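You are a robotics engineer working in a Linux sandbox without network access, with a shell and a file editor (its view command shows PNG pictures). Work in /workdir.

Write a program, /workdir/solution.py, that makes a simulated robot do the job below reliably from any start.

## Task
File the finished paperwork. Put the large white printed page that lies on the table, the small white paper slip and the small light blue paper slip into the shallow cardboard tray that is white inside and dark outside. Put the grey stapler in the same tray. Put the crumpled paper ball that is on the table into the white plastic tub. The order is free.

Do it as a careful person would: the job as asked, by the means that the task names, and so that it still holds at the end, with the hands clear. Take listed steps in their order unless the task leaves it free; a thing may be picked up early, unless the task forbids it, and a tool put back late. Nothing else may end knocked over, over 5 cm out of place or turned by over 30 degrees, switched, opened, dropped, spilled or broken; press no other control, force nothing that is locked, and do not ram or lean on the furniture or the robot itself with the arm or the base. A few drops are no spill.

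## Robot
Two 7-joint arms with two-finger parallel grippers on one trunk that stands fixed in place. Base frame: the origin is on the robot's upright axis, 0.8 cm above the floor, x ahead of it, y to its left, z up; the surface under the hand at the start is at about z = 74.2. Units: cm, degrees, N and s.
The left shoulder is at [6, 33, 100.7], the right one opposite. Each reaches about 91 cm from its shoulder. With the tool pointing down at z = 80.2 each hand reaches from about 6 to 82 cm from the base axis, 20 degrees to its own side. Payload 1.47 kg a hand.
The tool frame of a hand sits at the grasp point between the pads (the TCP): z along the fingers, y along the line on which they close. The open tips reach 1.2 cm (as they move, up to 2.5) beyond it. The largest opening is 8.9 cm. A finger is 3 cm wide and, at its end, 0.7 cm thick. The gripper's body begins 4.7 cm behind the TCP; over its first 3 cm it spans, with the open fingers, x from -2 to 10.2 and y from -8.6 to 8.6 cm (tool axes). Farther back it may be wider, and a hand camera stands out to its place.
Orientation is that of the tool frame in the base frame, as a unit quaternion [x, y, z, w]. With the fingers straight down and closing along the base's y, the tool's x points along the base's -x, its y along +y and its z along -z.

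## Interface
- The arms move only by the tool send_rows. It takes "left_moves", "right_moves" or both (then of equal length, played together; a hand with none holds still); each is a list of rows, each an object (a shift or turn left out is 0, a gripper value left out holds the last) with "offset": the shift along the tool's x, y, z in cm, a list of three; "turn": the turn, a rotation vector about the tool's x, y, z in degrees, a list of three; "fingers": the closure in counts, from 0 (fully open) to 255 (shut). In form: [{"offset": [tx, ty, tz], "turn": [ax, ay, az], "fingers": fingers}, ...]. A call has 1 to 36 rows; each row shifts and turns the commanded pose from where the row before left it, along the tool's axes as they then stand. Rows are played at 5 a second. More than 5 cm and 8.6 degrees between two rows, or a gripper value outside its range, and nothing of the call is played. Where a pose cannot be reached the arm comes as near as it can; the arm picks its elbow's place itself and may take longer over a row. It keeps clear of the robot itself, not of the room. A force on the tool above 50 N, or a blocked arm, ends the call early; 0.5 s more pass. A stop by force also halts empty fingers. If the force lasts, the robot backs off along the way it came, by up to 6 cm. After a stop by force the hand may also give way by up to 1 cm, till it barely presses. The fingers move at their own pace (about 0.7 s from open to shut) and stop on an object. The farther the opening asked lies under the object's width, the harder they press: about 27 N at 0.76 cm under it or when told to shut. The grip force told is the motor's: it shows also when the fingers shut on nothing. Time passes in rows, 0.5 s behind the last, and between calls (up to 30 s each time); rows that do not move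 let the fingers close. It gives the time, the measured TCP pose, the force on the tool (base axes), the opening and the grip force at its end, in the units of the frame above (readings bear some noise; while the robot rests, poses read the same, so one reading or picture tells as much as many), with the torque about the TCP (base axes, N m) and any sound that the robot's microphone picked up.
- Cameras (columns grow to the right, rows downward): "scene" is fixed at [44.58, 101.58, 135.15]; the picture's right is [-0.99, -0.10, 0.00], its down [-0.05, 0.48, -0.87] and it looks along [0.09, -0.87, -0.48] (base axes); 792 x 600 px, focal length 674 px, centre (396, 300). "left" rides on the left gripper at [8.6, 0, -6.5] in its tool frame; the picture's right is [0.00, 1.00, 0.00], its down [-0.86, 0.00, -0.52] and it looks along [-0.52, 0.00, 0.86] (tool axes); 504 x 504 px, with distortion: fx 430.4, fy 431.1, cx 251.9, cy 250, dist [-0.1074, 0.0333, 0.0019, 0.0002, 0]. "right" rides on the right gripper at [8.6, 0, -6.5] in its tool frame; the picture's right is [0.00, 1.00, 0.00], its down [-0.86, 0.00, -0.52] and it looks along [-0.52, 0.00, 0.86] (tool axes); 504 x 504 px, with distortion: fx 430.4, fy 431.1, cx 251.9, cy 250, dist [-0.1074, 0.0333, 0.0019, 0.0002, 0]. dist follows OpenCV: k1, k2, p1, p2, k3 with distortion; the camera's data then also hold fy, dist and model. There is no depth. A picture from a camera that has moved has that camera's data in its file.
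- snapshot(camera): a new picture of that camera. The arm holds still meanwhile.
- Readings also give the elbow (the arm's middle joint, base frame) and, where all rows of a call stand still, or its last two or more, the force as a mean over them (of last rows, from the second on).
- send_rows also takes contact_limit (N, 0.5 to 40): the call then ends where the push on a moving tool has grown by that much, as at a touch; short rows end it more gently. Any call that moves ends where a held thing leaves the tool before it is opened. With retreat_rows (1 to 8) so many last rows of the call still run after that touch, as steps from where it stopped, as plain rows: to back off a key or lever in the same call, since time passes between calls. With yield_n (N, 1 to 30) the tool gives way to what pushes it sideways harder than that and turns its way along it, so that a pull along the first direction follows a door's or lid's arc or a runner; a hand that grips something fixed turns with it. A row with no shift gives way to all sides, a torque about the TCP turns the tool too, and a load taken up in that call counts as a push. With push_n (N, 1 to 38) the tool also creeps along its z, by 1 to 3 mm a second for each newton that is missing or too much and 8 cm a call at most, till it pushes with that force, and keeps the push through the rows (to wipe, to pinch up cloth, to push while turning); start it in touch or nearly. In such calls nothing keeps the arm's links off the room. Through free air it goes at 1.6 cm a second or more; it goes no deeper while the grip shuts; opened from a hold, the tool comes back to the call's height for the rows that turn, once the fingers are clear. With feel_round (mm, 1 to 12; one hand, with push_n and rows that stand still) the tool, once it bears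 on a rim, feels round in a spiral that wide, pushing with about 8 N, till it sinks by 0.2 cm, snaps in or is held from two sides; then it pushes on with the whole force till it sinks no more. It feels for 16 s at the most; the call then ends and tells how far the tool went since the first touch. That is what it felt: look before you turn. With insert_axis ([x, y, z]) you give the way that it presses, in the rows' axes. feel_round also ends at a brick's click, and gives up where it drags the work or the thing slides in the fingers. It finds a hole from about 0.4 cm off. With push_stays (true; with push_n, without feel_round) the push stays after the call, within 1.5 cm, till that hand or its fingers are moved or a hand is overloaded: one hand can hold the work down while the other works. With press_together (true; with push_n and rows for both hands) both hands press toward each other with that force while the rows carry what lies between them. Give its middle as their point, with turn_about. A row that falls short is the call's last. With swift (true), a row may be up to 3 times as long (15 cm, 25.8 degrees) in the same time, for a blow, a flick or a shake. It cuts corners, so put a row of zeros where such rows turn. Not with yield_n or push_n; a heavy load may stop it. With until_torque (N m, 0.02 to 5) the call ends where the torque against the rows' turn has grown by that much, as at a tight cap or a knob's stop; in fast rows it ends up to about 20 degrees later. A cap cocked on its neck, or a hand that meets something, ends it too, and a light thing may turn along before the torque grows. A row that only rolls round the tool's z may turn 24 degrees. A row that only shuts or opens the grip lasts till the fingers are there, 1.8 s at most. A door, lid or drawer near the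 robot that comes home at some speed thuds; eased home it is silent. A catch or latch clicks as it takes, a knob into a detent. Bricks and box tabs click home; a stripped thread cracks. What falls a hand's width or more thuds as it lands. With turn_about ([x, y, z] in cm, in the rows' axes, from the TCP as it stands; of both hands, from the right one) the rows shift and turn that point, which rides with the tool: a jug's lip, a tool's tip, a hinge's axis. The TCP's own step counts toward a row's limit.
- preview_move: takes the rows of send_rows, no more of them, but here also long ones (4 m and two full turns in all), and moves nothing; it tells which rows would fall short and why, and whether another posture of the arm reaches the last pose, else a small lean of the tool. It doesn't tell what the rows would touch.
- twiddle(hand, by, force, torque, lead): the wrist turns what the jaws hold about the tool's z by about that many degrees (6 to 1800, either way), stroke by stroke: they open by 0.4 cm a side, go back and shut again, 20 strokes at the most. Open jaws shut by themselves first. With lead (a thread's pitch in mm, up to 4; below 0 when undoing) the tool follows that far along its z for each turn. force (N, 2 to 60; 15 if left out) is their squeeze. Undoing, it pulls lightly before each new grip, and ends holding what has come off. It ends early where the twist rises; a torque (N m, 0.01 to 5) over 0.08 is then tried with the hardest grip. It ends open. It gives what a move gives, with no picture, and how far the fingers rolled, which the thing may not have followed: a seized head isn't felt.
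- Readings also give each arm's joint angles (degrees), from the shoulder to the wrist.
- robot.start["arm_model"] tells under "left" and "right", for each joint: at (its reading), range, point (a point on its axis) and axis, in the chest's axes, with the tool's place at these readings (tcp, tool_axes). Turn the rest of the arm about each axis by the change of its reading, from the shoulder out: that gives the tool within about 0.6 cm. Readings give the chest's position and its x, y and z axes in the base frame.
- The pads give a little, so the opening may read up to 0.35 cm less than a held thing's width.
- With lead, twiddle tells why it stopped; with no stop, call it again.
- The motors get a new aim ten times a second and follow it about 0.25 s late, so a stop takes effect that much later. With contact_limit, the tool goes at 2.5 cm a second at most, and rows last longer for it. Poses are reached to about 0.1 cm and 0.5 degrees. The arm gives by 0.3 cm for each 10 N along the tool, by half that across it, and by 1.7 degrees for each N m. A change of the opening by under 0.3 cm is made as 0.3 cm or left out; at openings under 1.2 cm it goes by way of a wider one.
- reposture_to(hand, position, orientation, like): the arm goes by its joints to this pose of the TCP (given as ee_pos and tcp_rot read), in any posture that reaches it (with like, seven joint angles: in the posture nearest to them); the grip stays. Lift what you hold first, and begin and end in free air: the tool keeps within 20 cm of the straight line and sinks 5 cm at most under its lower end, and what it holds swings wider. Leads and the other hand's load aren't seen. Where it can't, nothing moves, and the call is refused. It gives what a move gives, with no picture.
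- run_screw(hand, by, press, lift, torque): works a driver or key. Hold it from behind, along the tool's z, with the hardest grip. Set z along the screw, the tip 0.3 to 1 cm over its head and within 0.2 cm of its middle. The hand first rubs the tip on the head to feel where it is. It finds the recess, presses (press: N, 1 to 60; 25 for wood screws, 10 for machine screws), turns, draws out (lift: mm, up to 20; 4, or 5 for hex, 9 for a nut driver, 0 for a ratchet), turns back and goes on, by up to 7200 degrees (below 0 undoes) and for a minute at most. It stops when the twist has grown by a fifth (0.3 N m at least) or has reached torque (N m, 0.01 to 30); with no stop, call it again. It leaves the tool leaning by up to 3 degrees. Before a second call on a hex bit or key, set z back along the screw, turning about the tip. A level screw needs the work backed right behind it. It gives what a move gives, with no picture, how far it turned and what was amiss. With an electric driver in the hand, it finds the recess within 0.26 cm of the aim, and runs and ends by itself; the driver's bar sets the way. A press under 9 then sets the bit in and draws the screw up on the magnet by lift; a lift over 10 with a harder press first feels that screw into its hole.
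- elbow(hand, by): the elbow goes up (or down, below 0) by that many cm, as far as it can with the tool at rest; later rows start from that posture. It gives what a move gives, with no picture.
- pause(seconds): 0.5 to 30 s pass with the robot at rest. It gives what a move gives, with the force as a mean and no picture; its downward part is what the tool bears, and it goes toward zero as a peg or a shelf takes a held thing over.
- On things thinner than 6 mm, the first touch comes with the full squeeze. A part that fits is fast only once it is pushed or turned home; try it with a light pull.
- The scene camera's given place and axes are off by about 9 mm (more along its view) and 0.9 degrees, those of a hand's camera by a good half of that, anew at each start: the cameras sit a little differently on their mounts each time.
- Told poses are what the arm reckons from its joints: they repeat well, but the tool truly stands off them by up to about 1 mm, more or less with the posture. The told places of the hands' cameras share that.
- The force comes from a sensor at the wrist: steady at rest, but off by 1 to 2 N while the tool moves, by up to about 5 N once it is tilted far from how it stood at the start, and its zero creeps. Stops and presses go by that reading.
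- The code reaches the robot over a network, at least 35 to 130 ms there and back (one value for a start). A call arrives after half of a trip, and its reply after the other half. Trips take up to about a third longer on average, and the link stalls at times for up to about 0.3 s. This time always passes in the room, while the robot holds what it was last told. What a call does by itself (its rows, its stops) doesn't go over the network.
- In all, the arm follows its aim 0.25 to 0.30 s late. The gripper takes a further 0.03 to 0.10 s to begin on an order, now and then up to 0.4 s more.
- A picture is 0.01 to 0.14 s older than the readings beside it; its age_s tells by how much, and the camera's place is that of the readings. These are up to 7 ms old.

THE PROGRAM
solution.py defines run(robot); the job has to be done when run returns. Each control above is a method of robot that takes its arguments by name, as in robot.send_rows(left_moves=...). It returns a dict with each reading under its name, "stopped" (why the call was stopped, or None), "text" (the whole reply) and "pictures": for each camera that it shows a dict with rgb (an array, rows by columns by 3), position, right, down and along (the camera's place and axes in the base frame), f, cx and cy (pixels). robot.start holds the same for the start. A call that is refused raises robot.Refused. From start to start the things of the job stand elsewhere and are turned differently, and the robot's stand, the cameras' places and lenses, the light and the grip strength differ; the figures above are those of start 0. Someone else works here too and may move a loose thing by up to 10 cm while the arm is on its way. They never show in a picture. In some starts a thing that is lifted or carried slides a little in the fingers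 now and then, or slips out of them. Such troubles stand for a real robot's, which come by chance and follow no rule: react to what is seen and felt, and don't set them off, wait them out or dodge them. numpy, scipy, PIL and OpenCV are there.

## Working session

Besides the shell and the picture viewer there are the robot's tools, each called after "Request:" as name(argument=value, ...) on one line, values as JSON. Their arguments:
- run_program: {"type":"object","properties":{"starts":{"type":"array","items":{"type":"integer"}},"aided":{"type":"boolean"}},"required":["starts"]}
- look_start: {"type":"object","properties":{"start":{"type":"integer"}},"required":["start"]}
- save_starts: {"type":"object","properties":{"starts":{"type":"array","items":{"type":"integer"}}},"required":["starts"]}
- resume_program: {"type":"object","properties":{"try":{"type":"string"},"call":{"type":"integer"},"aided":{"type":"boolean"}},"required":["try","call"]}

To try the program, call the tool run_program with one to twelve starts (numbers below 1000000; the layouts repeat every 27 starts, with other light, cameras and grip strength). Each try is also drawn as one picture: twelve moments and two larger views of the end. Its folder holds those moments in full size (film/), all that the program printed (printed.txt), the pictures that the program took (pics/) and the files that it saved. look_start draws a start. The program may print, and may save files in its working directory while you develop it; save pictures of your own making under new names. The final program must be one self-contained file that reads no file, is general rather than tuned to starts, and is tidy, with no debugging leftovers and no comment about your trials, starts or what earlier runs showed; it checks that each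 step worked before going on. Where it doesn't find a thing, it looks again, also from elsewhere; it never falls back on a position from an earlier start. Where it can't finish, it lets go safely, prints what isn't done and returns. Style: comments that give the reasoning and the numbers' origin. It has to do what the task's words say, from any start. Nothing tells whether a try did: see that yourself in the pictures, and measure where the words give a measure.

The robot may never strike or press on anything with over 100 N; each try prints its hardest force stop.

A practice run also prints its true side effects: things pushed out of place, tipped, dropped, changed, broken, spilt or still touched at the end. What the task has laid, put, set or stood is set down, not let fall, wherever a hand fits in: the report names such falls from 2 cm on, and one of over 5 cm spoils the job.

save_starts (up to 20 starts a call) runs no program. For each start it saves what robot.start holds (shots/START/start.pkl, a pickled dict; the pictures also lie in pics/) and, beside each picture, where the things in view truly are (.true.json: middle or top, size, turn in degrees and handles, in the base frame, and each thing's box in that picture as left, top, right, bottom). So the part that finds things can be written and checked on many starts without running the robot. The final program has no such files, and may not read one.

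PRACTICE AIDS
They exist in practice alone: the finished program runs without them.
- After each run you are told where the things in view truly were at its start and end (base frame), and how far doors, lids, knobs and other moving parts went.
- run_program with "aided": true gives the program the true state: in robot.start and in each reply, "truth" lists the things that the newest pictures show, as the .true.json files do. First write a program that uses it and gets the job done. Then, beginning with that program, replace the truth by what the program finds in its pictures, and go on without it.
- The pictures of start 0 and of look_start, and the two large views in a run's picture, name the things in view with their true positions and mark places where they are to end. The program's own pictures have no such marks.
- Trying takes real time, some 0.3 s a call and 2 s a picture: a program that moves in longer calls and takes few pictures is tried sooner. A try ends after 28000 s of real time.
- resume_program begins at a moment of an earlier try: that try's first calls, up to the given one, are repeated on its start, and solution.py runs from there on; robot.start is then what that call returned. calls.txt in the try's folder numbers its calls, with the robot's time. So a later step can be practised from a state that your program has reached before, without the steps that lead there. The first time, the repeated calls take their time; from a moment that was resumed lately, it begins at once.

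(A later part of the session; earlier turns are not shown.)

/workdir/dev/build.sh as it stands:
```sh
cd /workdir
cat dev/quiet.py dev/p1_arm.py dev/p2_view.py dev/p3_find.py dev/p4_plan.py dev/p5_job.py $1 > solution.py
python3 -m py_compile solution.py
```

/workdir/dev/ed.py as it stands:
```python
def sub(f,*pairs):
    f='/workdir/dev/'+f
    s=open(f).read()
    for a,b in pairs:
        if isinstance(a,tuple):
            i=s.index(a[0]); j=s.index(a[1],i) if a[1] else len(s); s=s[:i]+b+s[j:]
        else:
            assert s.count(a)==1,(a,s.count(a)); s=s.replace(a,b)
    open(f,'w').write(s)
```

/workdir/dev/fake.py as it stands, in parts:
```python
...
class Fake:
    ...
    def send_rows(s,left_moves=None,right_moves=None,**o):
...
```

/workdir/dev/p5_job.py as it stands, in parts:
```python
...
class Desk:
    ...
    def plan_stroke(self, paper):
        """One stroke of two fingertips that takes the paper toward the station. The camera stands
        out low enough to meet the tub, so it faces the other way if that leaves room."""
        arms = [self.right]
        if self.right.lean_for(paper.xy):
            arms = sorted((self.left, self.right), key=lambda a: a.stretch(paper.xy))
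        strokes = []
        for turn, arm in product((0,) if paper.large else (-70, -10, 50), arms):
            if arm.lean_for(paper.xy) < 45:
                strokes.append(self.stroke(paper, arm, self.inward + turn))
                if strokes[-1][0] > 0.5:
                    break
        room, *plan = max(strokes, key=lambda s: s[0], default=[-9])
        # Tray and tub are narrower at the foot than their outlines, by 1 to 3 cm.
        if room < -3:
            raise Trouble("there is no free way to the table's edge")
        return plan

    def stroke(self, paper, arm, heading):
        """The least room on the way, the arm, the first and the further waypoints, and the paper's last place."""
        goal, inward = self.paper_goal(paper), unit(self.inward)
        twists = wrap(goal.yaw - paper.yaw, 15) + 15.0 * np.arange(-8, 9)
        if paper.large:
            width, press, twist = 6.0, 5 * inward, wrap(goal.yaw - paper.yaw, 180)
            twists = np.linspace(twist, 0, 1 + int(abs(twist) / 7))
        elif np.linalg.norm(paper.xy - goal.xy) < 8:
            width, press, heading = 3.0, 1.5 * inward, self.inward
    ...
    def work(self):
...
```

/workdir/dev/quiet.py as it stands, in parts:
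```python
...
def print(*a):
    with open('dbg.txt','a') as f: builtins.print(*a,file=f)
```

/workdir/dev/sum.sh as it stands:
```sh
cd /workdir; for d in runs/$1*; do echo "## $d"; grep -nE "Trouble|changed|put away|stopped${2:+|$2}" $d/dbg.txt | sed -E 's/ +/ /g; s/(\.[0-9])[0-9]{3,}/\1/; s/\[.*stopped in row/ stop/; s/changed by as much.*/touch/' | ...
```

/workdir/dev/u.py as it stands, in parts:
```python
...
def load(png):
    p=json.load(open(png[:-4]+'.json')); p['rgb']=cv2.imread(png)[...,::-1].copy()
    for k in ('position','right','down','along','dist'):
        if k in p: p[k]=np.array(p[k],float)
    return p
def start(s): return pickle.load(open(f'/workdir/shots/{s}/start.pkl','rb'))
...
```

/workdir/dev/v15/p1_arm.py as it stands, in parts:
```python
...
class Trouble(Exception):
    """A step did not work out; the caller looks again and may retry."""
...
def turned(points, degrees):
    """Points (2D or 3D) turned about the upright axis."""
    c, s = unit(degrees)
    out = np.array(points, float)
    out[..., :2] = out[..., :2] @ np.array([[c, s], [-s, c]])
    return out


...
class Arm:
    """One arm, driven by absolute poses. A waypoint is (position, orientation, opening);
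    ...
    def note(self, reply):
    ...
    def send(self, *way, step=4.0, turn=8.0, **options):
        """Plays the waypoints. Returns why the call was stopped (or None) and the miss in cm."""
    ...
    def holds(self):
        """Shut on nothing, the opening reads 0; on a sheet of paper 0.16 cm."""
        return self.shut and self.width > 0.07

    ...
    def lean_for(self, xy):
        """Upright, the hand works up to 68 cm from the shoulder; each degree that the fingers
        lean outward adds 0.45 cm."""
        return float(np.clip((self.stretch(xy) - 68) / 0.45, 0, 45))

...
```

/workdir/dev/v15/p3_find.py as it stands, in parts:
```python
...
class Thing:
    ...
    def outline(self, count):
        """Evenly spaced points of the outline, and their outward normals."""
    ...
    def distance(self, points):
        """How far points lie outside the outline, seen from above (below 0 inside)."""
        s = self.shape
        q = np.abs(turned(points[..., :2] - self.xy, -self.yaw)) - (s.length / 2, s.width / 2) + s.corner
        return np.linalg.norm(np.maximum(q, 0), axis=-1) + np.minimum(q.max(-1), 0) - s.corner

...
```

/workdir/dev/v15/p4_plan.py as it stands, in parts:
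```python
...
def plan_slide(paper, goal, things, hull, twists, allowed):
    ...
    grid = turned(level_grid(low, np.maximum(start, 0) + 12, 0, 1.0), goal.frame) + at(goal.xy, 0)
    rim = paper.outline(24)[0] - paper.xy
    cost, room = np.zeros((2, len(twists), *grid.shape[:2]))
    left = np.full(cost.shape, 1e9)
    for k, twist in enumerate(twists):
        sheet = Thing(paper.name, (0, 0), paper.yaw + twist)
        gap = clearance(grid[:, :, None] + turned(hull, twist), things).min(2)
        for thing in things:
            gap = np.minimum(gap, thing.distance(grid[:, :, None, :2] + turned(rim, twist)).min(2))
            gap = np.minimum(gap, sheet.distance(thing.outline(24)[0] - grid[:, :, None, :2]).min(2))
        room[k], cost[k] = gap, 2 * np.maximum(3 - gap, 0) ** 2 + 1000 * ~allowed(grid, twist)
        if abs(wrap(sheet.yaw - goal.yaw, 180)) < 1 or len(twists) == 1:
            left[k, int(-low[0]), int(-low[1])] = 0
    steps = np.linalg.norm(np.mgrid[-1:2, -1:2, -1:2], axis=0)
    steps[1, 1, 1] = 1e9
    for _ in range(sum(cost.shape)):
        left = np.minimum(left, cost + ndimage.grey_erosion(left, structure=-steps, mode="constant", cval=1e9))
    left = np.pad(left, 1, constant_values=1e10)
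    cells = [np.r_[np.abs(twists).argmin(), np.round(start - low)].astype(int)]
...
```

Request:
run_program(starts=[200,202,207,208,209,210,211,212])

```text
start 200: the program ran to its end; ended at 480 s after 225 calls; force stops 0; side effects: none; picture: runs/015_start200/film.png
truly, at the start (base frame, cm): first printed page middle [47.9, -13.7, 74.3], its own corners [[58.5, 4.2, 74.3], [36.9, 4.0, 74.3], [37.3, -31.6, 74.6], [58.8, -31.4, 74.4]], 100% lying open; cardboard tray top [80.5, -9.9, 74.6], turned -179.0 degrees; loose job slip middle [51.2, 12.4, 74.3], its own corners [[45.9, 8.7, 74.3], [56.4, 8.6, 74.3], [56.5, 16.0, 74.3], [46.0, 16.1, 74.3]], 100% lying open; loose order slip middle [77.1, 19.0, 74.3], its own corners [[73.2, 24.1, 74.3], [73.6, 13.6, 74.3], [81.0, 13.9, 74.3], [80.6, 24.4, 74.3]], 100% lying open; stapler middle [59.3, -39.5, 75.1], turned -89.0 degrees; paper ball middle [58.3, 11.7, 76.3], turned -9.0 degrees; white tub middle [54.8, 30.5, 79.3], turned -179.0 degrees
truly, at the end (base frame, cm): first printed page middle [80.2, -9.8, 74.6], its own corners [[90.7, 8.2, 74.5], [69.1, 7.8, 74.5], [69.8, -27.8, 75.0], [91.4, -27.4, 74.9]], 100% lying open; cardboard tray top [80.5, -9.9, 74.6], turned -179.0 degrees; loose job slip middle [78.0, -1.6, 74.6], its own corners [[78.8, -8.0, 74.6], [83.8, 1.3, 74.6], [77.3, 4.8, 74.5], [72.3, -4.4, 74.6]], 100% lying open; loose order slip middle [75.4, -13.6, 74.7], its own corners [[71.6, -8.4, 74.6], [71.9, -18.9, 74.7], [79.3, -18.7, 74.7], [79.0, -8.2, 74.6]], 100% lying open; stapler middle [78.1, -23.0, 75.5], turned -89.0 degrees; paper ball middle [54.7, 32.6, 76.6], turned -66.0 degrees; white tub middle [54.8, 30.5, 79.3], turned -179.0 degrees
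truly, parts that move: stapler arm turns from 0 (shut) to 5 (open) degrees: -0 at the start, -0 to -0 on the way, -0 at the end; staple magazine slides from 0 (shut) to 60 (open) mm: 0 at the start, 0 to 0 on the way, -0 at the end; staple carrier turns from 0 (shut) to 10 (open) degrees: -0 at the start, -0 to -0 on the way, -0 at the end; punch lever turns from 0 (shut) to 17 (open) degrees: -0 at the start, -0 to -0 on the way, -0 at the end; ink pad lid turns from 0 (shut) to 178 (open) degrees: 178 at the start, 178 to 178 on the way, 178 at the end

start 202: the program ran to its end; ended at 404 s after 179 calls; force stops 0; side effects: none; picture: runs/015_start202/film.png
truly, at the start (base frame, cm): first printed page middle [43.0, -17.5, 74.1], its own corners [[55.5, -0.8, 74.1], [34.0, 1.3, 74.1], [30.5, -34.1, 74.5], [51.9, -36.3, 74.3]], 100% lying open; cardboard tray top [75.8, -17.3, 74.4], turned 175.0 degrees; loose job slip middle [49.2, 8.1, 74.2], its own corners [[43.5, 5.0, 74.1], [53.9, 3.8, 74.1], [54.8, 11.1, 74.1], [44.4, 12.4, 74.2]], 100% lying open; loose order slip middle [75.6, 11.8, 74.2], its own corners [[72.3, 17.3, 74.1], [71.5, 6.8, 74.1], [78.9, 6.3, 74.1], [79.7, 16.8, 74.1]], 100% lying open; stapler middle [51.5, -44.3, 74.9], turned -95.0 degrees; paper ball middle [60.1, 11.6, 76.2], turned -21.0 degrees; white tub middle [54.9, 32.7, 79.1], turned 173.0 degrees
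truly, at the end (base frame, cm): first printed page middle [75.6, -17.1, 74.5], its own corners [[87.6, 0.0, 74.3], [66.1, 1.4, 74.3], [63.6, -34.1, 74.9], [85.2, -35.5, 74.8]], 100% lying open; cardboard tray top [75.8, -17.3, 74.4], turned 175.0 degrees; loose job slip middle [76.4, -8.0, 74.5], its own corners [[79.6, -13.6, 74.5], [80.6, -3.1, 74.4], [73.3, -2.4, 74.4], [72.3, -12.9, 74.5]], 100% lying open; loose order slip middle [75.3, -20.2, 74.6], its own corners [[72.1, -14.7, 74.5], [71.2, -25.1, 74.6], [78.5, -25.8, 74.6], [79.5, -15.3, 74.5]], 100% lying open; stapler middle [73.1, -30.2, 75.4], turned -96.0 degrees; paper ball middle [54.6, 30.4, 76.5], turned 85.0 degrees; white tub middle [55.0, 32.7, 79.1], turned 173.0 degrees
truly, parts that move: stapler arm turns from 0 (shut) to 5 (open) degrees: -0 at the start, -0 to -0 on the way, -0 at the end; staple carrier turns from 0 (shut) to 10 (open) degrees: -0 at the start, -0 to -0 on the way, -0 at the end; staple magazine slides from 0 (shut) to 60 (open) mm: 0 at the start, 0 to 0 on the way, -0 at the end; punch lever turns from 0 (shut) to 17 (open) degrees: -0 at the start, -0 to -0 on the way, -0 at the end; ink pad lid turns from 0 (shut) to 178 (open) degrees: 178 at the start, 178 to 178 on the way, 178 at the end

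start 207: the program ran to its end; ended at 405 s after 184 calls; force stops 0; side effects: none; picture: runs/015_start207/film.png
truly, at the start (base frame, cm): first printed page middle [37.4, -23.1, 74.1], its own corners [[48.4, -5.4, 74.1], [26.8, -5.2, 74.1], [26.4, -40.7, 74.4], [47.9, -41.0, 74.2]], 100% lying open; cardboard tray top [64.3, -21.9, 74.4], turned 4.0 degrees; loose job slip middle [41.4, 2.9, 74.1], its own corners [[36.0, -0.6, 74.1], [46.5, -1.0, 74.1], [46.8, 6.4, 74.1], [36.3, 6.8, 74.1]], 100% lying open; loose order slip middle [67.4, 8.9, 74.1], its own corners [[63.6, 14.1, 74.1], [63.8, 3.6, 74.1], [71.2, 3.7, 74.1], [71.0, 14.2, 74.1]], 100% lying open; stapler middle [48.2, -49.1, 74.8], turned -90.0 degrees; paper ball middle [65.9, 20.8, 76.1], turned -31.0 degrees; white tub middle [35.4, 29.4, 79.0], turned -158.0 degrees
truly, at the end (base frame, cm): first printed page middle [64.6, -22.1, 74.4], its own corners [[74.1, -3.6, 74.6], [52.6, -5.1, 74.3], [55.1, -40.6, 74.6], [76.7, -39.1, 74.7]], 100% lying open; cardboard tray top [64.2, -21.9, 74.4], turned 4.0 degrees; loose job slip middle [64.3, -12.9, 74.5], its own corners [[68.2, -18.0, 74.5], [67.8, -7.5, 74.5], [60.4, -7.8, 74.4], [60.8, -18.3, 74.4]], 100% lying open; loose order slip middle [65.2, -24.9, 74.5], its own corners [[69.2, -29.9, 74.5], [68.5, -19.4, 74.5], [61.2, -19.9, 74.4], [61.8, -30.4, 74.4]], 100% lying open; stapler middle [65.4, -35.0, 75.2], turned -93.0 degrees; paper ball middle [34.8, 31.7, 76.4], turned -100.0 degrees; white tub middle [35.4, 29.4, 79.1], turned -158.0 degrees
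truly, parts that move: stapler arm turns from 0 (shut) to 5 (open) degrees: -0 at the start, -0 to -0 on the way, -0 at the end; staple carrier turns from 0 (shut) to 10 (open) degrees: -0 at the start, -0 to -0 on the way, -0 at the end; staple magazine slides from 0 (shut) to 60 (open) mm: 0 at the start, 0 to 0 on the way, -0 at the end; punch lever turns from 0 (shut) to 17 (open) degrees: -0 at the start, -0 to -0 on the way, -0 at the end; ink pad lid turns from 0 (shut) to 178 (open) degrees: 178 at the start, 178 to 178 on the way, 178 at the end

start 208: the program ran to its end; ended at 397 s after 180 calls; force stops 0; side effects: none; picture: runs/015_start208/film.png
truly, at the start (base frame, cm): first printed page middle [34.4, -17.3, 74.0], its own corners [[45.4, 0.4, 74.0], [23.8, 0.6, 74.0], [23.5, -34.9, 74.4], [45.0, -35.1, 74.2]], 100% lying open; cardboard tray top [67.1, -14.1, 74.3], turned -180.0 degrees; loose job slip middle [38.3, 8.8, 74.1], its own corners [[33.0, 5.2, 74.0], [43.4, 4.9, 74.0], [43.7, 12.3, 74.0], [33.2, 12.6, 74.0]], 100% lying open; loose order slip middle [64.3, 14.8, 74.0], its own corners [[60.5, 20.0, 74.0], [60.7, 9.5, 74.0], [68.1, 9.7, 74.0], [67.9, 20.2, 74.0]], 100% lying open; stapler middle [45.3, -43.2, 74.8], turned -90.0 degrees; paper ball middle [54.7, 30.8, 76.0], turned 143.0 degrees; white tub middle [33.1, 37.1, 79.0], turned 62.0 degrees
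truly, at the end (base frame, cm): first printed page middle [66.9, -14.3, 74.3], its own corners [[77.8, 3.5, 74.2], [56.2, 3.6, 74.2], [56.0, -32.0, 74.8], [77.6, -32.1, 74.7]], 100% lying open; cardboard tray top [67.1, -14.1, 74.3], turned -180.0 degrees; loose job slip middle [67.0, -5.7, 74.3], its own corners [[70.6, -11.0, 74.4], [70.7, -0.5, 74.3], [63.3, -0.5, 74.3], [63.2, -11.0, 74.4]], 100% lying open; loose order slip middle [67.0, -17.4, 74.4], its own corners [[63.3, -12.1, 74.4], [63.3, -22.6, 74.4], [70.7, -22.6, 74.4], [70.7, -12.1, 74.4]], 100% lying open; stapler middle [66.6, -27.2, 75.3], turned -90.0 degrees; paper ball middle [31.4, 37.8, 76.3], turned 117.0 degrees; white tub middle [33.1, 37.1, 79.0], turned 62.0 degrees
truly, parts that move: stapler arm turns from 0 (shut) to 5 (open) degrees: -0 at the start, -0 to -0 on the way, -0 at the end; staple carrier turns from 0 (shut) to 10 (open) degrees: -0 at the start, -0 to -0 on the way, -0 at the end; staple magazine slides from 0 (shut) to 60 (open) mm: 0 at the start, 0 to 0 on the way, -0 at the end; ink pad lid turns from 0 (shut) to 178 (open) degrees: 178 at the start, 178 to 178 on the way, 178 at the end; punch lever turns from 0 (shut) to 17 (open) degrees: -0 at the start, -0 to -0 on the way, -0 at the end

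start 209: the program ran to its end; ended at 392 s after 179 calls; force stops 0; side effects: none; picture: runs/015_start209/film.png
truly, at the start (base frame, cm): first printed page middle [39.1, -14.7, 74.0], its own corners [[48.5, 3.9, 74.0], [26.9, 2.2, 74.0], [29.8, -33.2, 74.4], [51.3, -31.5, 74.2]], 100% lying open; cardboard tray top [65.2, -12.5, 74.3], turned 3.0 degrees; loose job slip middle [40.7, 11.6, 74.1], its own corners [[35.7, 7.6, 74.0], [46.2, 8.2, 74.0], [45.8, 15.6, 74.0], [35.3, 15.0, 74.0]], 100% lying open; loose order slip middle [66.1, 20.0, 74.1], its own corners [[61.8, 24.8, 74.0], [63.0, 14.3, 74.0], [70.3, 15.1, 74.0], [69.2, 25.6, 74.0]], 100% lying open; stapler middle [52.3, -39.6, 74.8], turned -85.0 degrees; paper ball middle [59.5, 14.0, 76.0], turned 179.0 degrees; white tub middle [32.8, 36.4, 79.0], turned 134.0 degrees
truly, at the end (base frame, cm): first printed page middle [65.5, -12.2, 74.4], its own corners [[75.4, 6.2, 74.5], [53.9, 5.1, 74.2], [55.6, -30.5, 74.5], [77.2, -29.4, 74.7]], 100% lying open; cardboard tray top [65.2, -12.5, 74.3], turned 3.0 degrees; loose job slip middle [64.9, -3.6, 74.4], its own corners [[68.9, -8.7, 74.4], [68.3, 1.8, 74.4], [60.9, 1.4, 74.3], [61.5, -9.1, 74.3]], 100% lying open; loose order slip middle [65.3, -15.4, 74.4], its own corners [[61.2, -10.4, 74.3], [61.9, -20.9, 74.3], [69.3, -20.4, 74.4], [68.6, -9.9, 74.4]], 100% lying open; stapler middle [64.8, -25.7, 75.2], turned -85.0 degrees; paper ball middle [31.3, 34.8, 76.3], turned -119.0 degrees; white tub middle [32.9, 36.4, 79.0], turned 134.0 degrees
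truly, parts that move: stapler arm turns from 0 (shut) to 5 (open) degrees: -0 at the start, -0 to -0 on the way, -0 at the end; staple magazine slides from 0 (shut) to 60 (open) mm: 0 at the start, 0 to 0 on the way, -0 at the end; staple carrier turns from 0 (shut) to 10 (open) degrees: -0 at the start, -0 to -0 on the way, -0 at the end; punch lever turns from 0 (shut) to 17 (open) degrees: -0 at the start, -0 to -0 on the way, -0 at the end; ink pad lid turns from 0 (shut) to 178 (open) degrees: 178 at the start, 178 to 178 on the way, 178 at the end

start 210: the program ran to its end; ended at 388 s after 178 calls; force stops 0; side effects: none; picture: runs/015_start210/film.png
truly, at the start (base frame, cm): first printed page middle [34.1, -27.3, 75.3], its own corners [[45.7, -10.0, 75.3], [24.1, -9.0, 75.3], [22.5, -44.6, 75.6], [44.1, -45.5, 75.4]], 100% lying open; cardboard tray top [66.9, -25.3, 75.6], turned 178.0 degrees; loose job slip middle [38.9, -1.4, 75.3], its own corners [[33.4, -4.8, 75.3], [43.9, -5.5, 75.3], [44.4, 1.9, 75.3], [33.9, 2.6, 75.3]], 100% lying open; loose order slip middle [65.1, 3.7, 75.3], its own corners [[61.5, 9.0, 75.3], [61.3, -1.5, 75.3], [68.7, -1.6, 75.3], [68.9, 8.9, 75.3]], 100% lying open; stapler middle [44.0, -53.6, 76.0], turned -92.0 degrees; paper ball middle [48.9, 21.1, 77.3], turned -87.0 degrees; white tub middle [36.1, 28.5, 80.2], turned 85.0 degrees; cardboard tray middle [67.2, -24.5, 77.7], turned 178.0 degrees
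truly, at the end (base frame, cm): first printed page middle [66.7, -25.1, 75.6], its own corners [[77.9, -7.6, 75.5], [56.4, -7.0, 75.4], [55.5, -42.6, 76.1], [77.0, -43.2, 75.9]], 100% lying open; cardboard tray top [66.9, -25.3, 75.6], turned 178.0 degrees; loose job slip middle [67.0, -16.6, 75.6], its own corners [[70.5, -21.9, 75.6], [70.8, -11.4, 75.5], [63.4, -11.2, 75.5], [63.1, -21.7, 75.6]], 100% lying open; loose order slip middle [66.8, -28.8, 75.7], its own corners [[63.2, -23.4, 75.6], [62.9, -33.9, 75.7], [70.3, -34.2, 75.7], [70.6, -23.7, 75.6]], 100% lying open; stapler middle [66.1, -38.3, 76.5], turned -92.0 degrees; paper ball middle [34.7, 28.6, 77.6], turned -72.0 degrees; white tub middle [36.1, 28.5, 80.3], turned 85.0 degrees
truly, parts that move: stapler arm turns from 0 (shut) to 5 (open) degrees: -0 at the start, -0 to -0 on the way, -0 at the end; staple carrier turns from 0 (shut) to 10 (open) degrees: -0 at the start, -0 to -0 on the way, -0 at the end; staple magazine slides from 0 (shut) to 60 (open) mm: 0 at the start, 0 to 0 on the way, -0 at the end; punch lever turns from 0 (shut) to 17 (open) degrees: -0 at the start, -0 to -0 on the way, -0 at the end; ink pad lid turns from 0 (shut) to 178 (open) degrees: 178 at the start, 178 to 178 on the way, 178 at the end

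start 211: the program ran to its end; ended at 383 s after 178 calls; force stops 0; side effects: none; picture: runs/015_start211/film.png
truly, at the start (base frame, cm): first printed page middle [36.0, -21.9, 74.0], its own corners [[47.4, -4.5, 74.0], [25.8, -3.7, 74.0], [24.6, -39.3, 74.4], [46.1, -40.0, 74.2]], 100% lying open; cardboard tray top [68.8, -19.6, 74.3], turned 179.0 degrees; loose job slip middle [40.6, 4.0, 74.1], its own corners [[35.1, 0.6, 74.0], [45.6, 0.0, 74.0], [46.0, 7.4, 74.0], [35.5, 8.0, 74.0]], 100% lying open; loose order slip middle [66.7, 9.4, 74.1], its own corners [[63.0, 14.7, 74.0], [63.0, 4.2, 74.0], [70.4, 4.2, 74.0], [70.4, 14.7, 74.0]], 100% lying open; stapler middle [46.2, -48.1, 74.8], turned -91.0 degrees; paper ball middle [65.1, 22.8, 76.0], turned -161.0 degrees; white tub middle [42.3, 30.3, 79.0], turned 96.0 degrees
truly, at the end (base frame, cm): first printed page middle [68.5, -19.8, 74.4], its own corners [[79.4, -2.0, 74.2], [57.8, -1.9, 74.2], [57.7, -37.5, 74.8], [79.3, -37.6, 74.7]], 100% lying open; cardboard tray top [68.8, -19.6, 74.3], turned 179.0 degrees; loose job slip middle [68.7, -11.6, 74.4], its own corners [[72.4, -16.9, 74.4], [72.4, -6.4, 74.3], [65.0, -6.4, 74.3], [65.0, -16.9, 74.4]], 100% lying open; loose order slip middle [68.6, -23.3, 74.4], its own corners [[64.9, -18.0, 74.4], [64.9, -28.5, 74.4], [72.3, -28.6, 74.5], [72.3, -18.1, 74.4]], 100% lying open; stapler middle [67.0, -32.6, 75.3], turned -91.0 degrees; paper ball middle [40.2, 30.0, 76.3], turned -147.0 degrees; white tub middle [42.3, 30.3, 79.0], turned 96.0 degrees
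truly, parts that move: stapler arm turns from 0 (shut) to 5 (open) degrees: -0 at the start, -0 to -0 on the way, -0 at the end; staple carrier turns from 0 (shut) to 10 (open) degrees: -0 at the start, -0 to -0 on the way, -0 at the end; staple magazine slides from 0 (shut) to 60 (open) mm: 0 at the start, 0 to 0 on the way, -0 at the end; punch lever turns from 0 (shut) to 17 (open) degrees: -0 at the start, -0 to -0 on the way, -0 at the end; punch pins slides from 0 (shut) to 9 (open) mm: -0 at the start, -0 to -0 on the way, -0 at the end; ink pad lid turns from 0 (shut) to 178 (open) degrees: 178 at the start, 178 to 178 on the way, 178 at the end

start 212: the program ran to its end; ended at 379 s after 175 calls; force stops 0; side effects: none; picture: runs/015_start212/film.png
truly, at the start (base frame, cm): first printed page middle [35.8, -28.2, 74.9], its own corners [[48.0, -11.4, 74.9], [26.5, -9.6, 74.9], [23.6, -45.1, 75.2], [45.1, -46.9, 75.0]], 100% lying open; cardboard tray top [68.7, -27.5, 75.1], turned 176.0 degrees; loose job slip middle [41.6, -2.6, 74.9], its own corners [[36.0, -5.7, 74.9], [46.4, -6.8, 74.9], [47.2, 0.6, 74.9], [36.8, 1.7, 74.9]], 100% lying open; loose order slip middle [68.0, 1.6, 74.9], its own corners [[64.6, 7.0, 74.9], [64.0, -3.5, 74.9], [71.4, -3.9, 74.9], [71.9, 6.6, 74.9]], 100% lying open; stapler middle [44.7, -54.9, 75.6], turned -94.0 degrees; paper ball middle [69.1, 10.1, 76.9], turned 86.0 degrees; white tub middle [48.9, 18.5, 79.8], turned 34.0 degrees
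truly, at the end (base frame, cm): first printed page middle [68.4, -27.5, 75.2], its own corners [[80.6, -10.6, 75.1], [59.0, -8.9, 75.0], [56.2, -44.4, 75.6], [77.8, -46.1, 75.5]], 100% lying open; cardboard tray top [68.7, -27.5, 75.1], turned 176.0 degrees; loose job slip middle [69.1, -18.8, 75.2], its own corners [[72.4, -24.3, 75.2], [73.1, -13.8, 75.1], [65.7, -13.3, 75.1], [65.0, -23.8, 75.2]], 100% lying open; loose order slip middle [68.2, -30.9, 75.3], its own corners [[64.9, -25.4, 75.2], [64.1, -35.9, 75.3], [71.5, -36.4, 75.3], [72.3, -26.0, 75.2]], 100% lying open; stapler middle [66.1, -40.6, 76.1], turned -93.0 degrees; paper ball middle [48.5, 19.3, 77.2], turned 54.0 degrees; white tub middle [48.9, 18.5, 79.8], turned 34.0 degrees
truly, parts that move: stapler arm turns from 0 (shut) to 5 (open) degrees: -0 at the start, -0 to -0 on the way, -0 at the end; staple carrier turns from 0 (shut) to 10 (open) degrees: -0 at the start, -0 to -0 on the way, -0 at the end; punch lever turns from 0 (shut) to 17 (open) degrees: -0 at the start, -0 to -0 on the way, -0 at the end; ink pad lid turns from 0 (shut) to 178 (open) degrees: 178 at the start, 178 to 178 on the way, 178 at the end; staple magazine slides from 0 (shut) to 60 (open) mm: -0 at the start, -0 to -0 on the way, -0 at the end
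```

```bash
cd /workdir; mkdir -p dev/v15 && cp dev/p*.py dev/v15/; sh dev/sum.sh 015 watch; grep -h way runs/015_start200/dbg.txt | awk '{print $2,$3,$4,$5,$6,$NF}'
```

```text
## runs/015_start200
33: watch tub 0.91 0.27 0.02 -0.22|39: changed 19.296|50: watch page 0.94 0.09 0.02 -0.03|67: watch tray 0.63 0.43 -0.08 0.29|77: changed 207.5|113: watch tray 0.76 0.49 -0.17 0.32|120: changed 20.3|141:Trouble with the slip: the right hand fell short by 3.4 cm|147: changed 0.072|261: watch tray 0.7 0.42 -0.1 0.23|268: changed 24.6|279: watch tray 0.73 0.5 -0.1 0.31|285: changed 19.296|287:All is put away.|
## runs/015_start202
36: watch tub 0.83 0.12 0.07 -0.09|37: left 78.6  stop 33 (left hand): the force on the tool touch|42: changed 22.248|53: watch page 0.97 0.07 -0.02 -0.04|70: watch tray 0.76 0.42 -0.1 0.31|80: changed 175.2|116: watch tray 0.76 0.45 -0.17 0.29|123: changed 17.6|172: watch tray 0.87 0.42 -0.06 0.3|179: changed 19.6|190: watch tray 0.87 0.39 -0.05 0.3|196: changed 15.6|198:All is put away.|
## runs/015_start207
34: watch tub 0.48 0.51 -0.28 0.43|39: left 85.6  stop 33 (left hand): the force on the tool touch|44: changed 21.2|56: watch page 0.97 0.39 -0.1 0.37|73: watch tray 0.91 0.38 -0.21 0.23|83: changed 180.9|119: watch tray 0.9 0.38 -0.18 0.24|127: changed 17.9|175: watch tray 0.81 0.27 -0.09 0.21|183: changed 21.8|196: watch tray 0.84 0.36 -0.15 0.27|202: changed 17.0|204:All is put away.|
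## runs/015_start208
33: watch tub 0.89 0.25 0.11 -0.2|39: changed 23.7|50: watch page 0.89 0.07 0.07 -0.04|67: watch tray 0.73 0.23 0.13 0.19|77: changed 190.944|114: watch tray 0.81 0.3 0.04 0.17|122: changed 16.704|171: watch tray 0.8 0.24 0.04 0.16|179: changed 21.672|191: watch tray 0.83 0.29 0.04 0.22|197: changed 16.9|199:All is put away.|
## runs/015_start209
33: watch tub 0.84 0.43 -0.12 -0.4|34: left 73.1  stop 33 (left hand): the force on the tool touch|39: changed 23.9|50: watch page 0.93 0.21 -0.21 0.18|67: watch tray 0.84 0.38 -0.18 -0.06|77: changed 175.176|112: watch tray 0.83 0.41 -0.19 -0.07|120: changed 16.7|171: watch tray 0.81 0.42 -0.18 0.04|179: changed 21.3|190: watch tray 0.76 0.44 -0.19 0.09|196: changed 16.488|198:All is put away.|
## runs/015_start210
33: watch tub 0.83 0.37 0.32 -0.23|39: changed 21.2|50: watch page 0.99 0.09 0.03 0.05|66: watch tray 0.74 0.42 0.09 0.33|76: changed 206.1|113: watch tray 0.82 0.38 0.15 0.28|121: changed 18.1|170: watch tray 0.76 0.31 0.15 0.25|178: changed 27.5|189: watch tray 0.77 0.32 0.15 0.26|195: changed 17.9|197:All is put away.|
## runs/015_start211
33: watch tub 0.84 0.26 0.04 -0.26|39: changed 21.7|50: watch page 1.0 0.17 0.17 0.13|67: watch tray 0.77 0.22 0.2 0.14|77: changed 203.5|114: watch tray 0.86 0.25 0.09 0.15|122: changed 17.4|169: watch tray 0.87 0.23 0.05 0.07|177: changed 26.8|189: watch tray 0.88 0.28 0.18 0.17|190: right 373.4  stop 19 (right hand): the force on the tool touch|195: changed 18.3|197:All is put away.|
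## runs/015_start212
33: watch tub 0.84 0.23 -0.02 -0.24|39: changed 20.3|50: watch page 0.96 0.08 0.03 0.07|66: watch tray 0.79 0.26 0.11 0.2|76: changed 183.3|112: watch tray 0.81 0.28 0.08 0.18|120: changed 16.704|167: watch tray 0.83 0.21 0.13 0.15|175: changed 18.6|186: watch tray 0.81 0.34 0.14 0.27|192: changed 16.1|194:All is put away.|
right 1 0 [[47.9, -13.8, 1.1
right -69 0 [[51.3, 12.4, 3.1
right 1 0 [[41.8, -56.9, 12.7
left -11 10 [[77.0, 19.0, -0.6
right 36 45 [[77.0, 19.0, -0.0
left -11 10 [[77.0, 19.0, -0.6
right 36 45 [[77.0, 19.0, -0.0
left -11 10 [[77.0, 19.0, -0.6
right 36 45 [[77.0, 19.0, -0.0
left -11 10 [[77.0, 19.0, -0.6
right 36 44 [[77.0, 19.0, 0.0
left -11 10 [[77.0, 19.0, -0.6
right 36 44 [[77.0, 19.0, 0.0
left -11 10 [[77.0, 19.0, -0.6
right 36 44 [[77.0, 19.0, 0.0
left -11 7 [[75.9, 19.3, -0.6
right 37 43 [[75.9, 19.3, 0.3
left -11 7 [[75.9, 19.3, -0.6
right 37 43 [[75.9, 19.3, 0.3
left -11 7 [[75.9, 19.3, -0.6
right 37 43 [[75.9, 19.3, 0.3
left -11 4 [[74.6, 19.4, -0.6
right 37 41 [[74.6, 19.4, 0.2
left -11 4 [[74.6, 19.4, -0.6
right 37 41 [[74.6, 19.4, 0.2
left -11 4 [[74.6, 19.4, -0.6
right 37 41 [[74.6, 19.4, 0.2
left -11 1 [[73.1, 19.4, -0.5
right 38 38 [[73.1, 19.4, -0.4
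left -11 1 [[73.1, 19.4, -0.5
right 38 38 [[73.1, 19.4, -0.4
left -11 1 [[73.1, 19.4, -0.5
right 38 38 [[73.1, 19.4, -0.4
left -69 0 [[71.9, 18.4, 0.2
right 38 35 [[71.9, 18.4, -0.1
left -9 0 [[71.9, 18.4, -0.5
right 38 35 [[71.9, 18.4, -0.1
left 51 0 [[71.9, 18.4, -0.3
right 38 35 [[71.9, 18.4, -0.1
right -69 0 [[54.4, 5.6, 3.9
right 1 0 [[41.5, -56.8, 12.7
is put away.   away.
```

View /workdir/runs/015_start207/film.png

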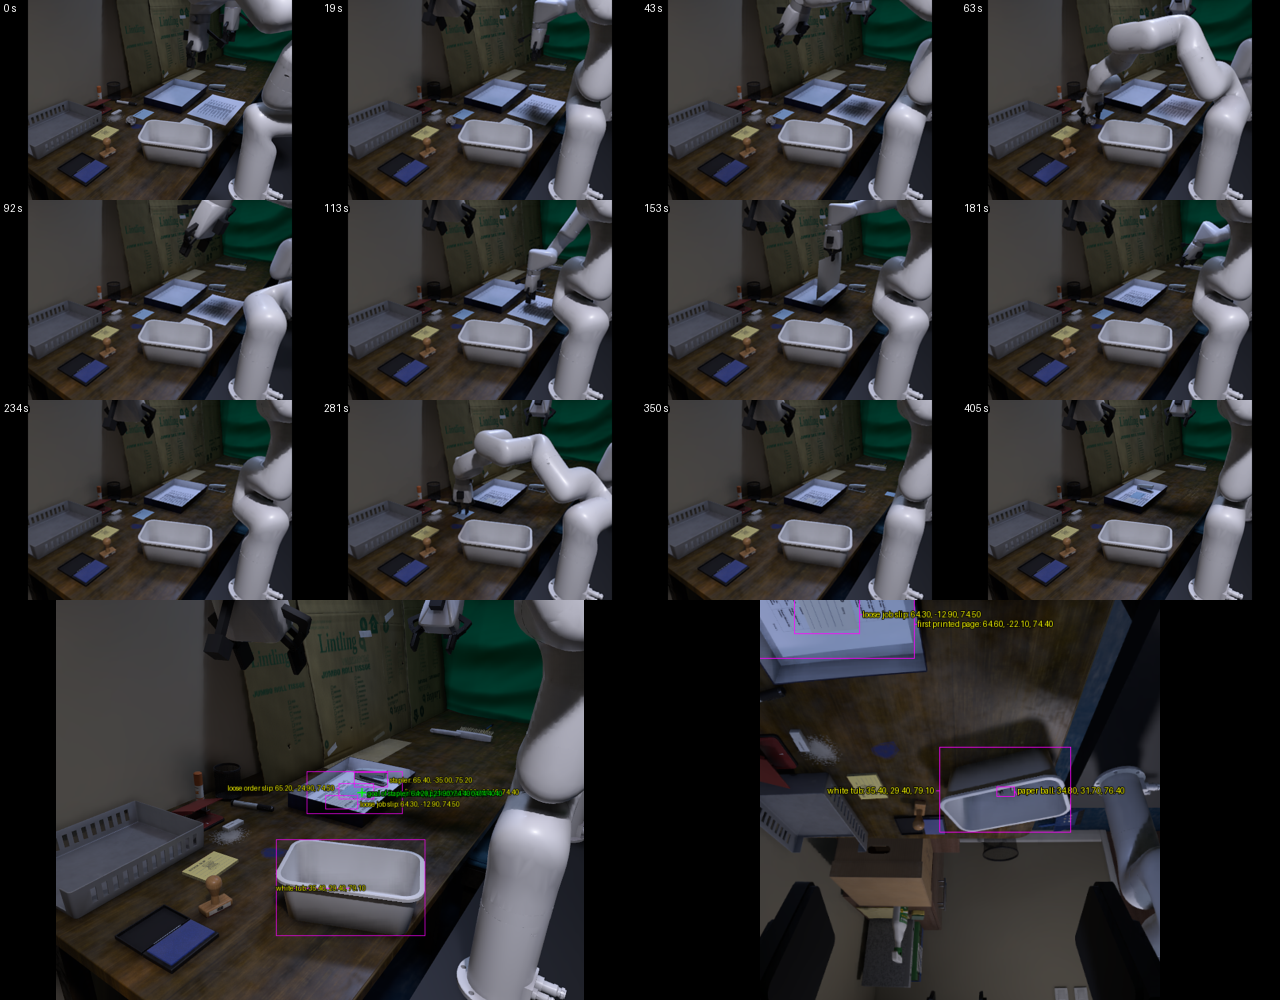

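```bash
cd /workdir/dev && python3 - <<'EOF'
from ed import sub
sub('p4_plan.py',('''            gap = np.minimum(gap, thing.distance(grid[:, :, None, :2] + turned(rim, twist)).min(2))
            gap = np.minimum(gap, sheet.distance(thing.outline(24)[0] - grid[:, :, None, :2]).min(2))
''','''            foot = 2.0 if thing.name == "tub" else 0.0   # the tub narrows downward
            gap = np.minimum(gap, foot + thing.distance(grid[:, :, None, :2] + turned(rim, twist)).min(2))
            gap = np.minimum(gap, foot + sheet.distance(thing.outline(24)[0] - grid[:, :, None, :2]).min(2))
'''))
sub('p5_job.py',(('''            if arm.lean_for(paper.xy) < 45:''','    def stroke('),'''            room, *plan = self.stroke(paper, arm, self.inward + turn)
            # The hull is generous, so a way may be a little tight. An upright hand is worth some room.
            if room > -2:
                strokes.append((min(room, 1) - arm.lean_for(paper.xy) / 12, plan))
                if strokes[-1][0] > 0.5:
                    break
        if not strokes:
            raise Trouble("there is no free way to the table's edge")
        return max(strokes, key=lambda s: s[0])[1]

'''))
EOF
cat > x_drop.py <<'EOF'

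_Desk=Desk
def run(robot):
    import zlib
    d=_Desk(robot); g=np.random.default_rng(zlib.crc32(robot.start['pictures']['scene']['rgb'].tobytes())+SEED)
    plan={}; send=Arm.send
    def bad(arm,*way,step=4.0,turn=8.0,**o):
        if arm.holds() and way[0][0] is not None and d.load.name in DROP:
            key=(d.load.name,len(d.todo))
            if key not in plan: plan[key]=g.uniform(*DROP[d.load.name])
            f=plan[key]; plan[key]-=1
            if 0<=f<1:
                rows,goal=arm.rows(way,step,turn); rows=rows[:max(1,min(int(f*len(rows)),30))]
                z={"offset":[0,0,0]}
                arm.note(robot.send_rows(**{arm.side+'_moves':rows+[dict(z,fingers=30 if arm.width>1 else 215)]*5}))
                arm.note(robot.send_rows(**{arm.side+'_moves':[dict(z,fingers=255)]*3}))
                print('Trouble DROP',key,round(f,2),arm.pos.round(1),arm.width)
                return 'left the tool',arm.pos-goal
        return send(arm,*way,step=step,turn=turn,**o)
    Arm.send=bad
    d.work()
SEED=0
DROP={'ball':(.5,2),'page':(.3,2),'slip':(.3,2),'stapler':(1,2)}
EOF
sh build.sh && python3 fake.py 41 64 50 && sh build.sh dev/x_drop.py
```

```text
   HARD right file_slip 967 [ 79. -11.  78.] [-36.  26.  36.] None
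   HARD right file_slip 968 [ 79. -11.  78.] [-36.  26.  36.] None
41 129 1413 5 [ 49. -16.] -7
64 134 1429 7 [ 49. -24.] -8
50 123 1364 4 [ 46. -14.] 1
```

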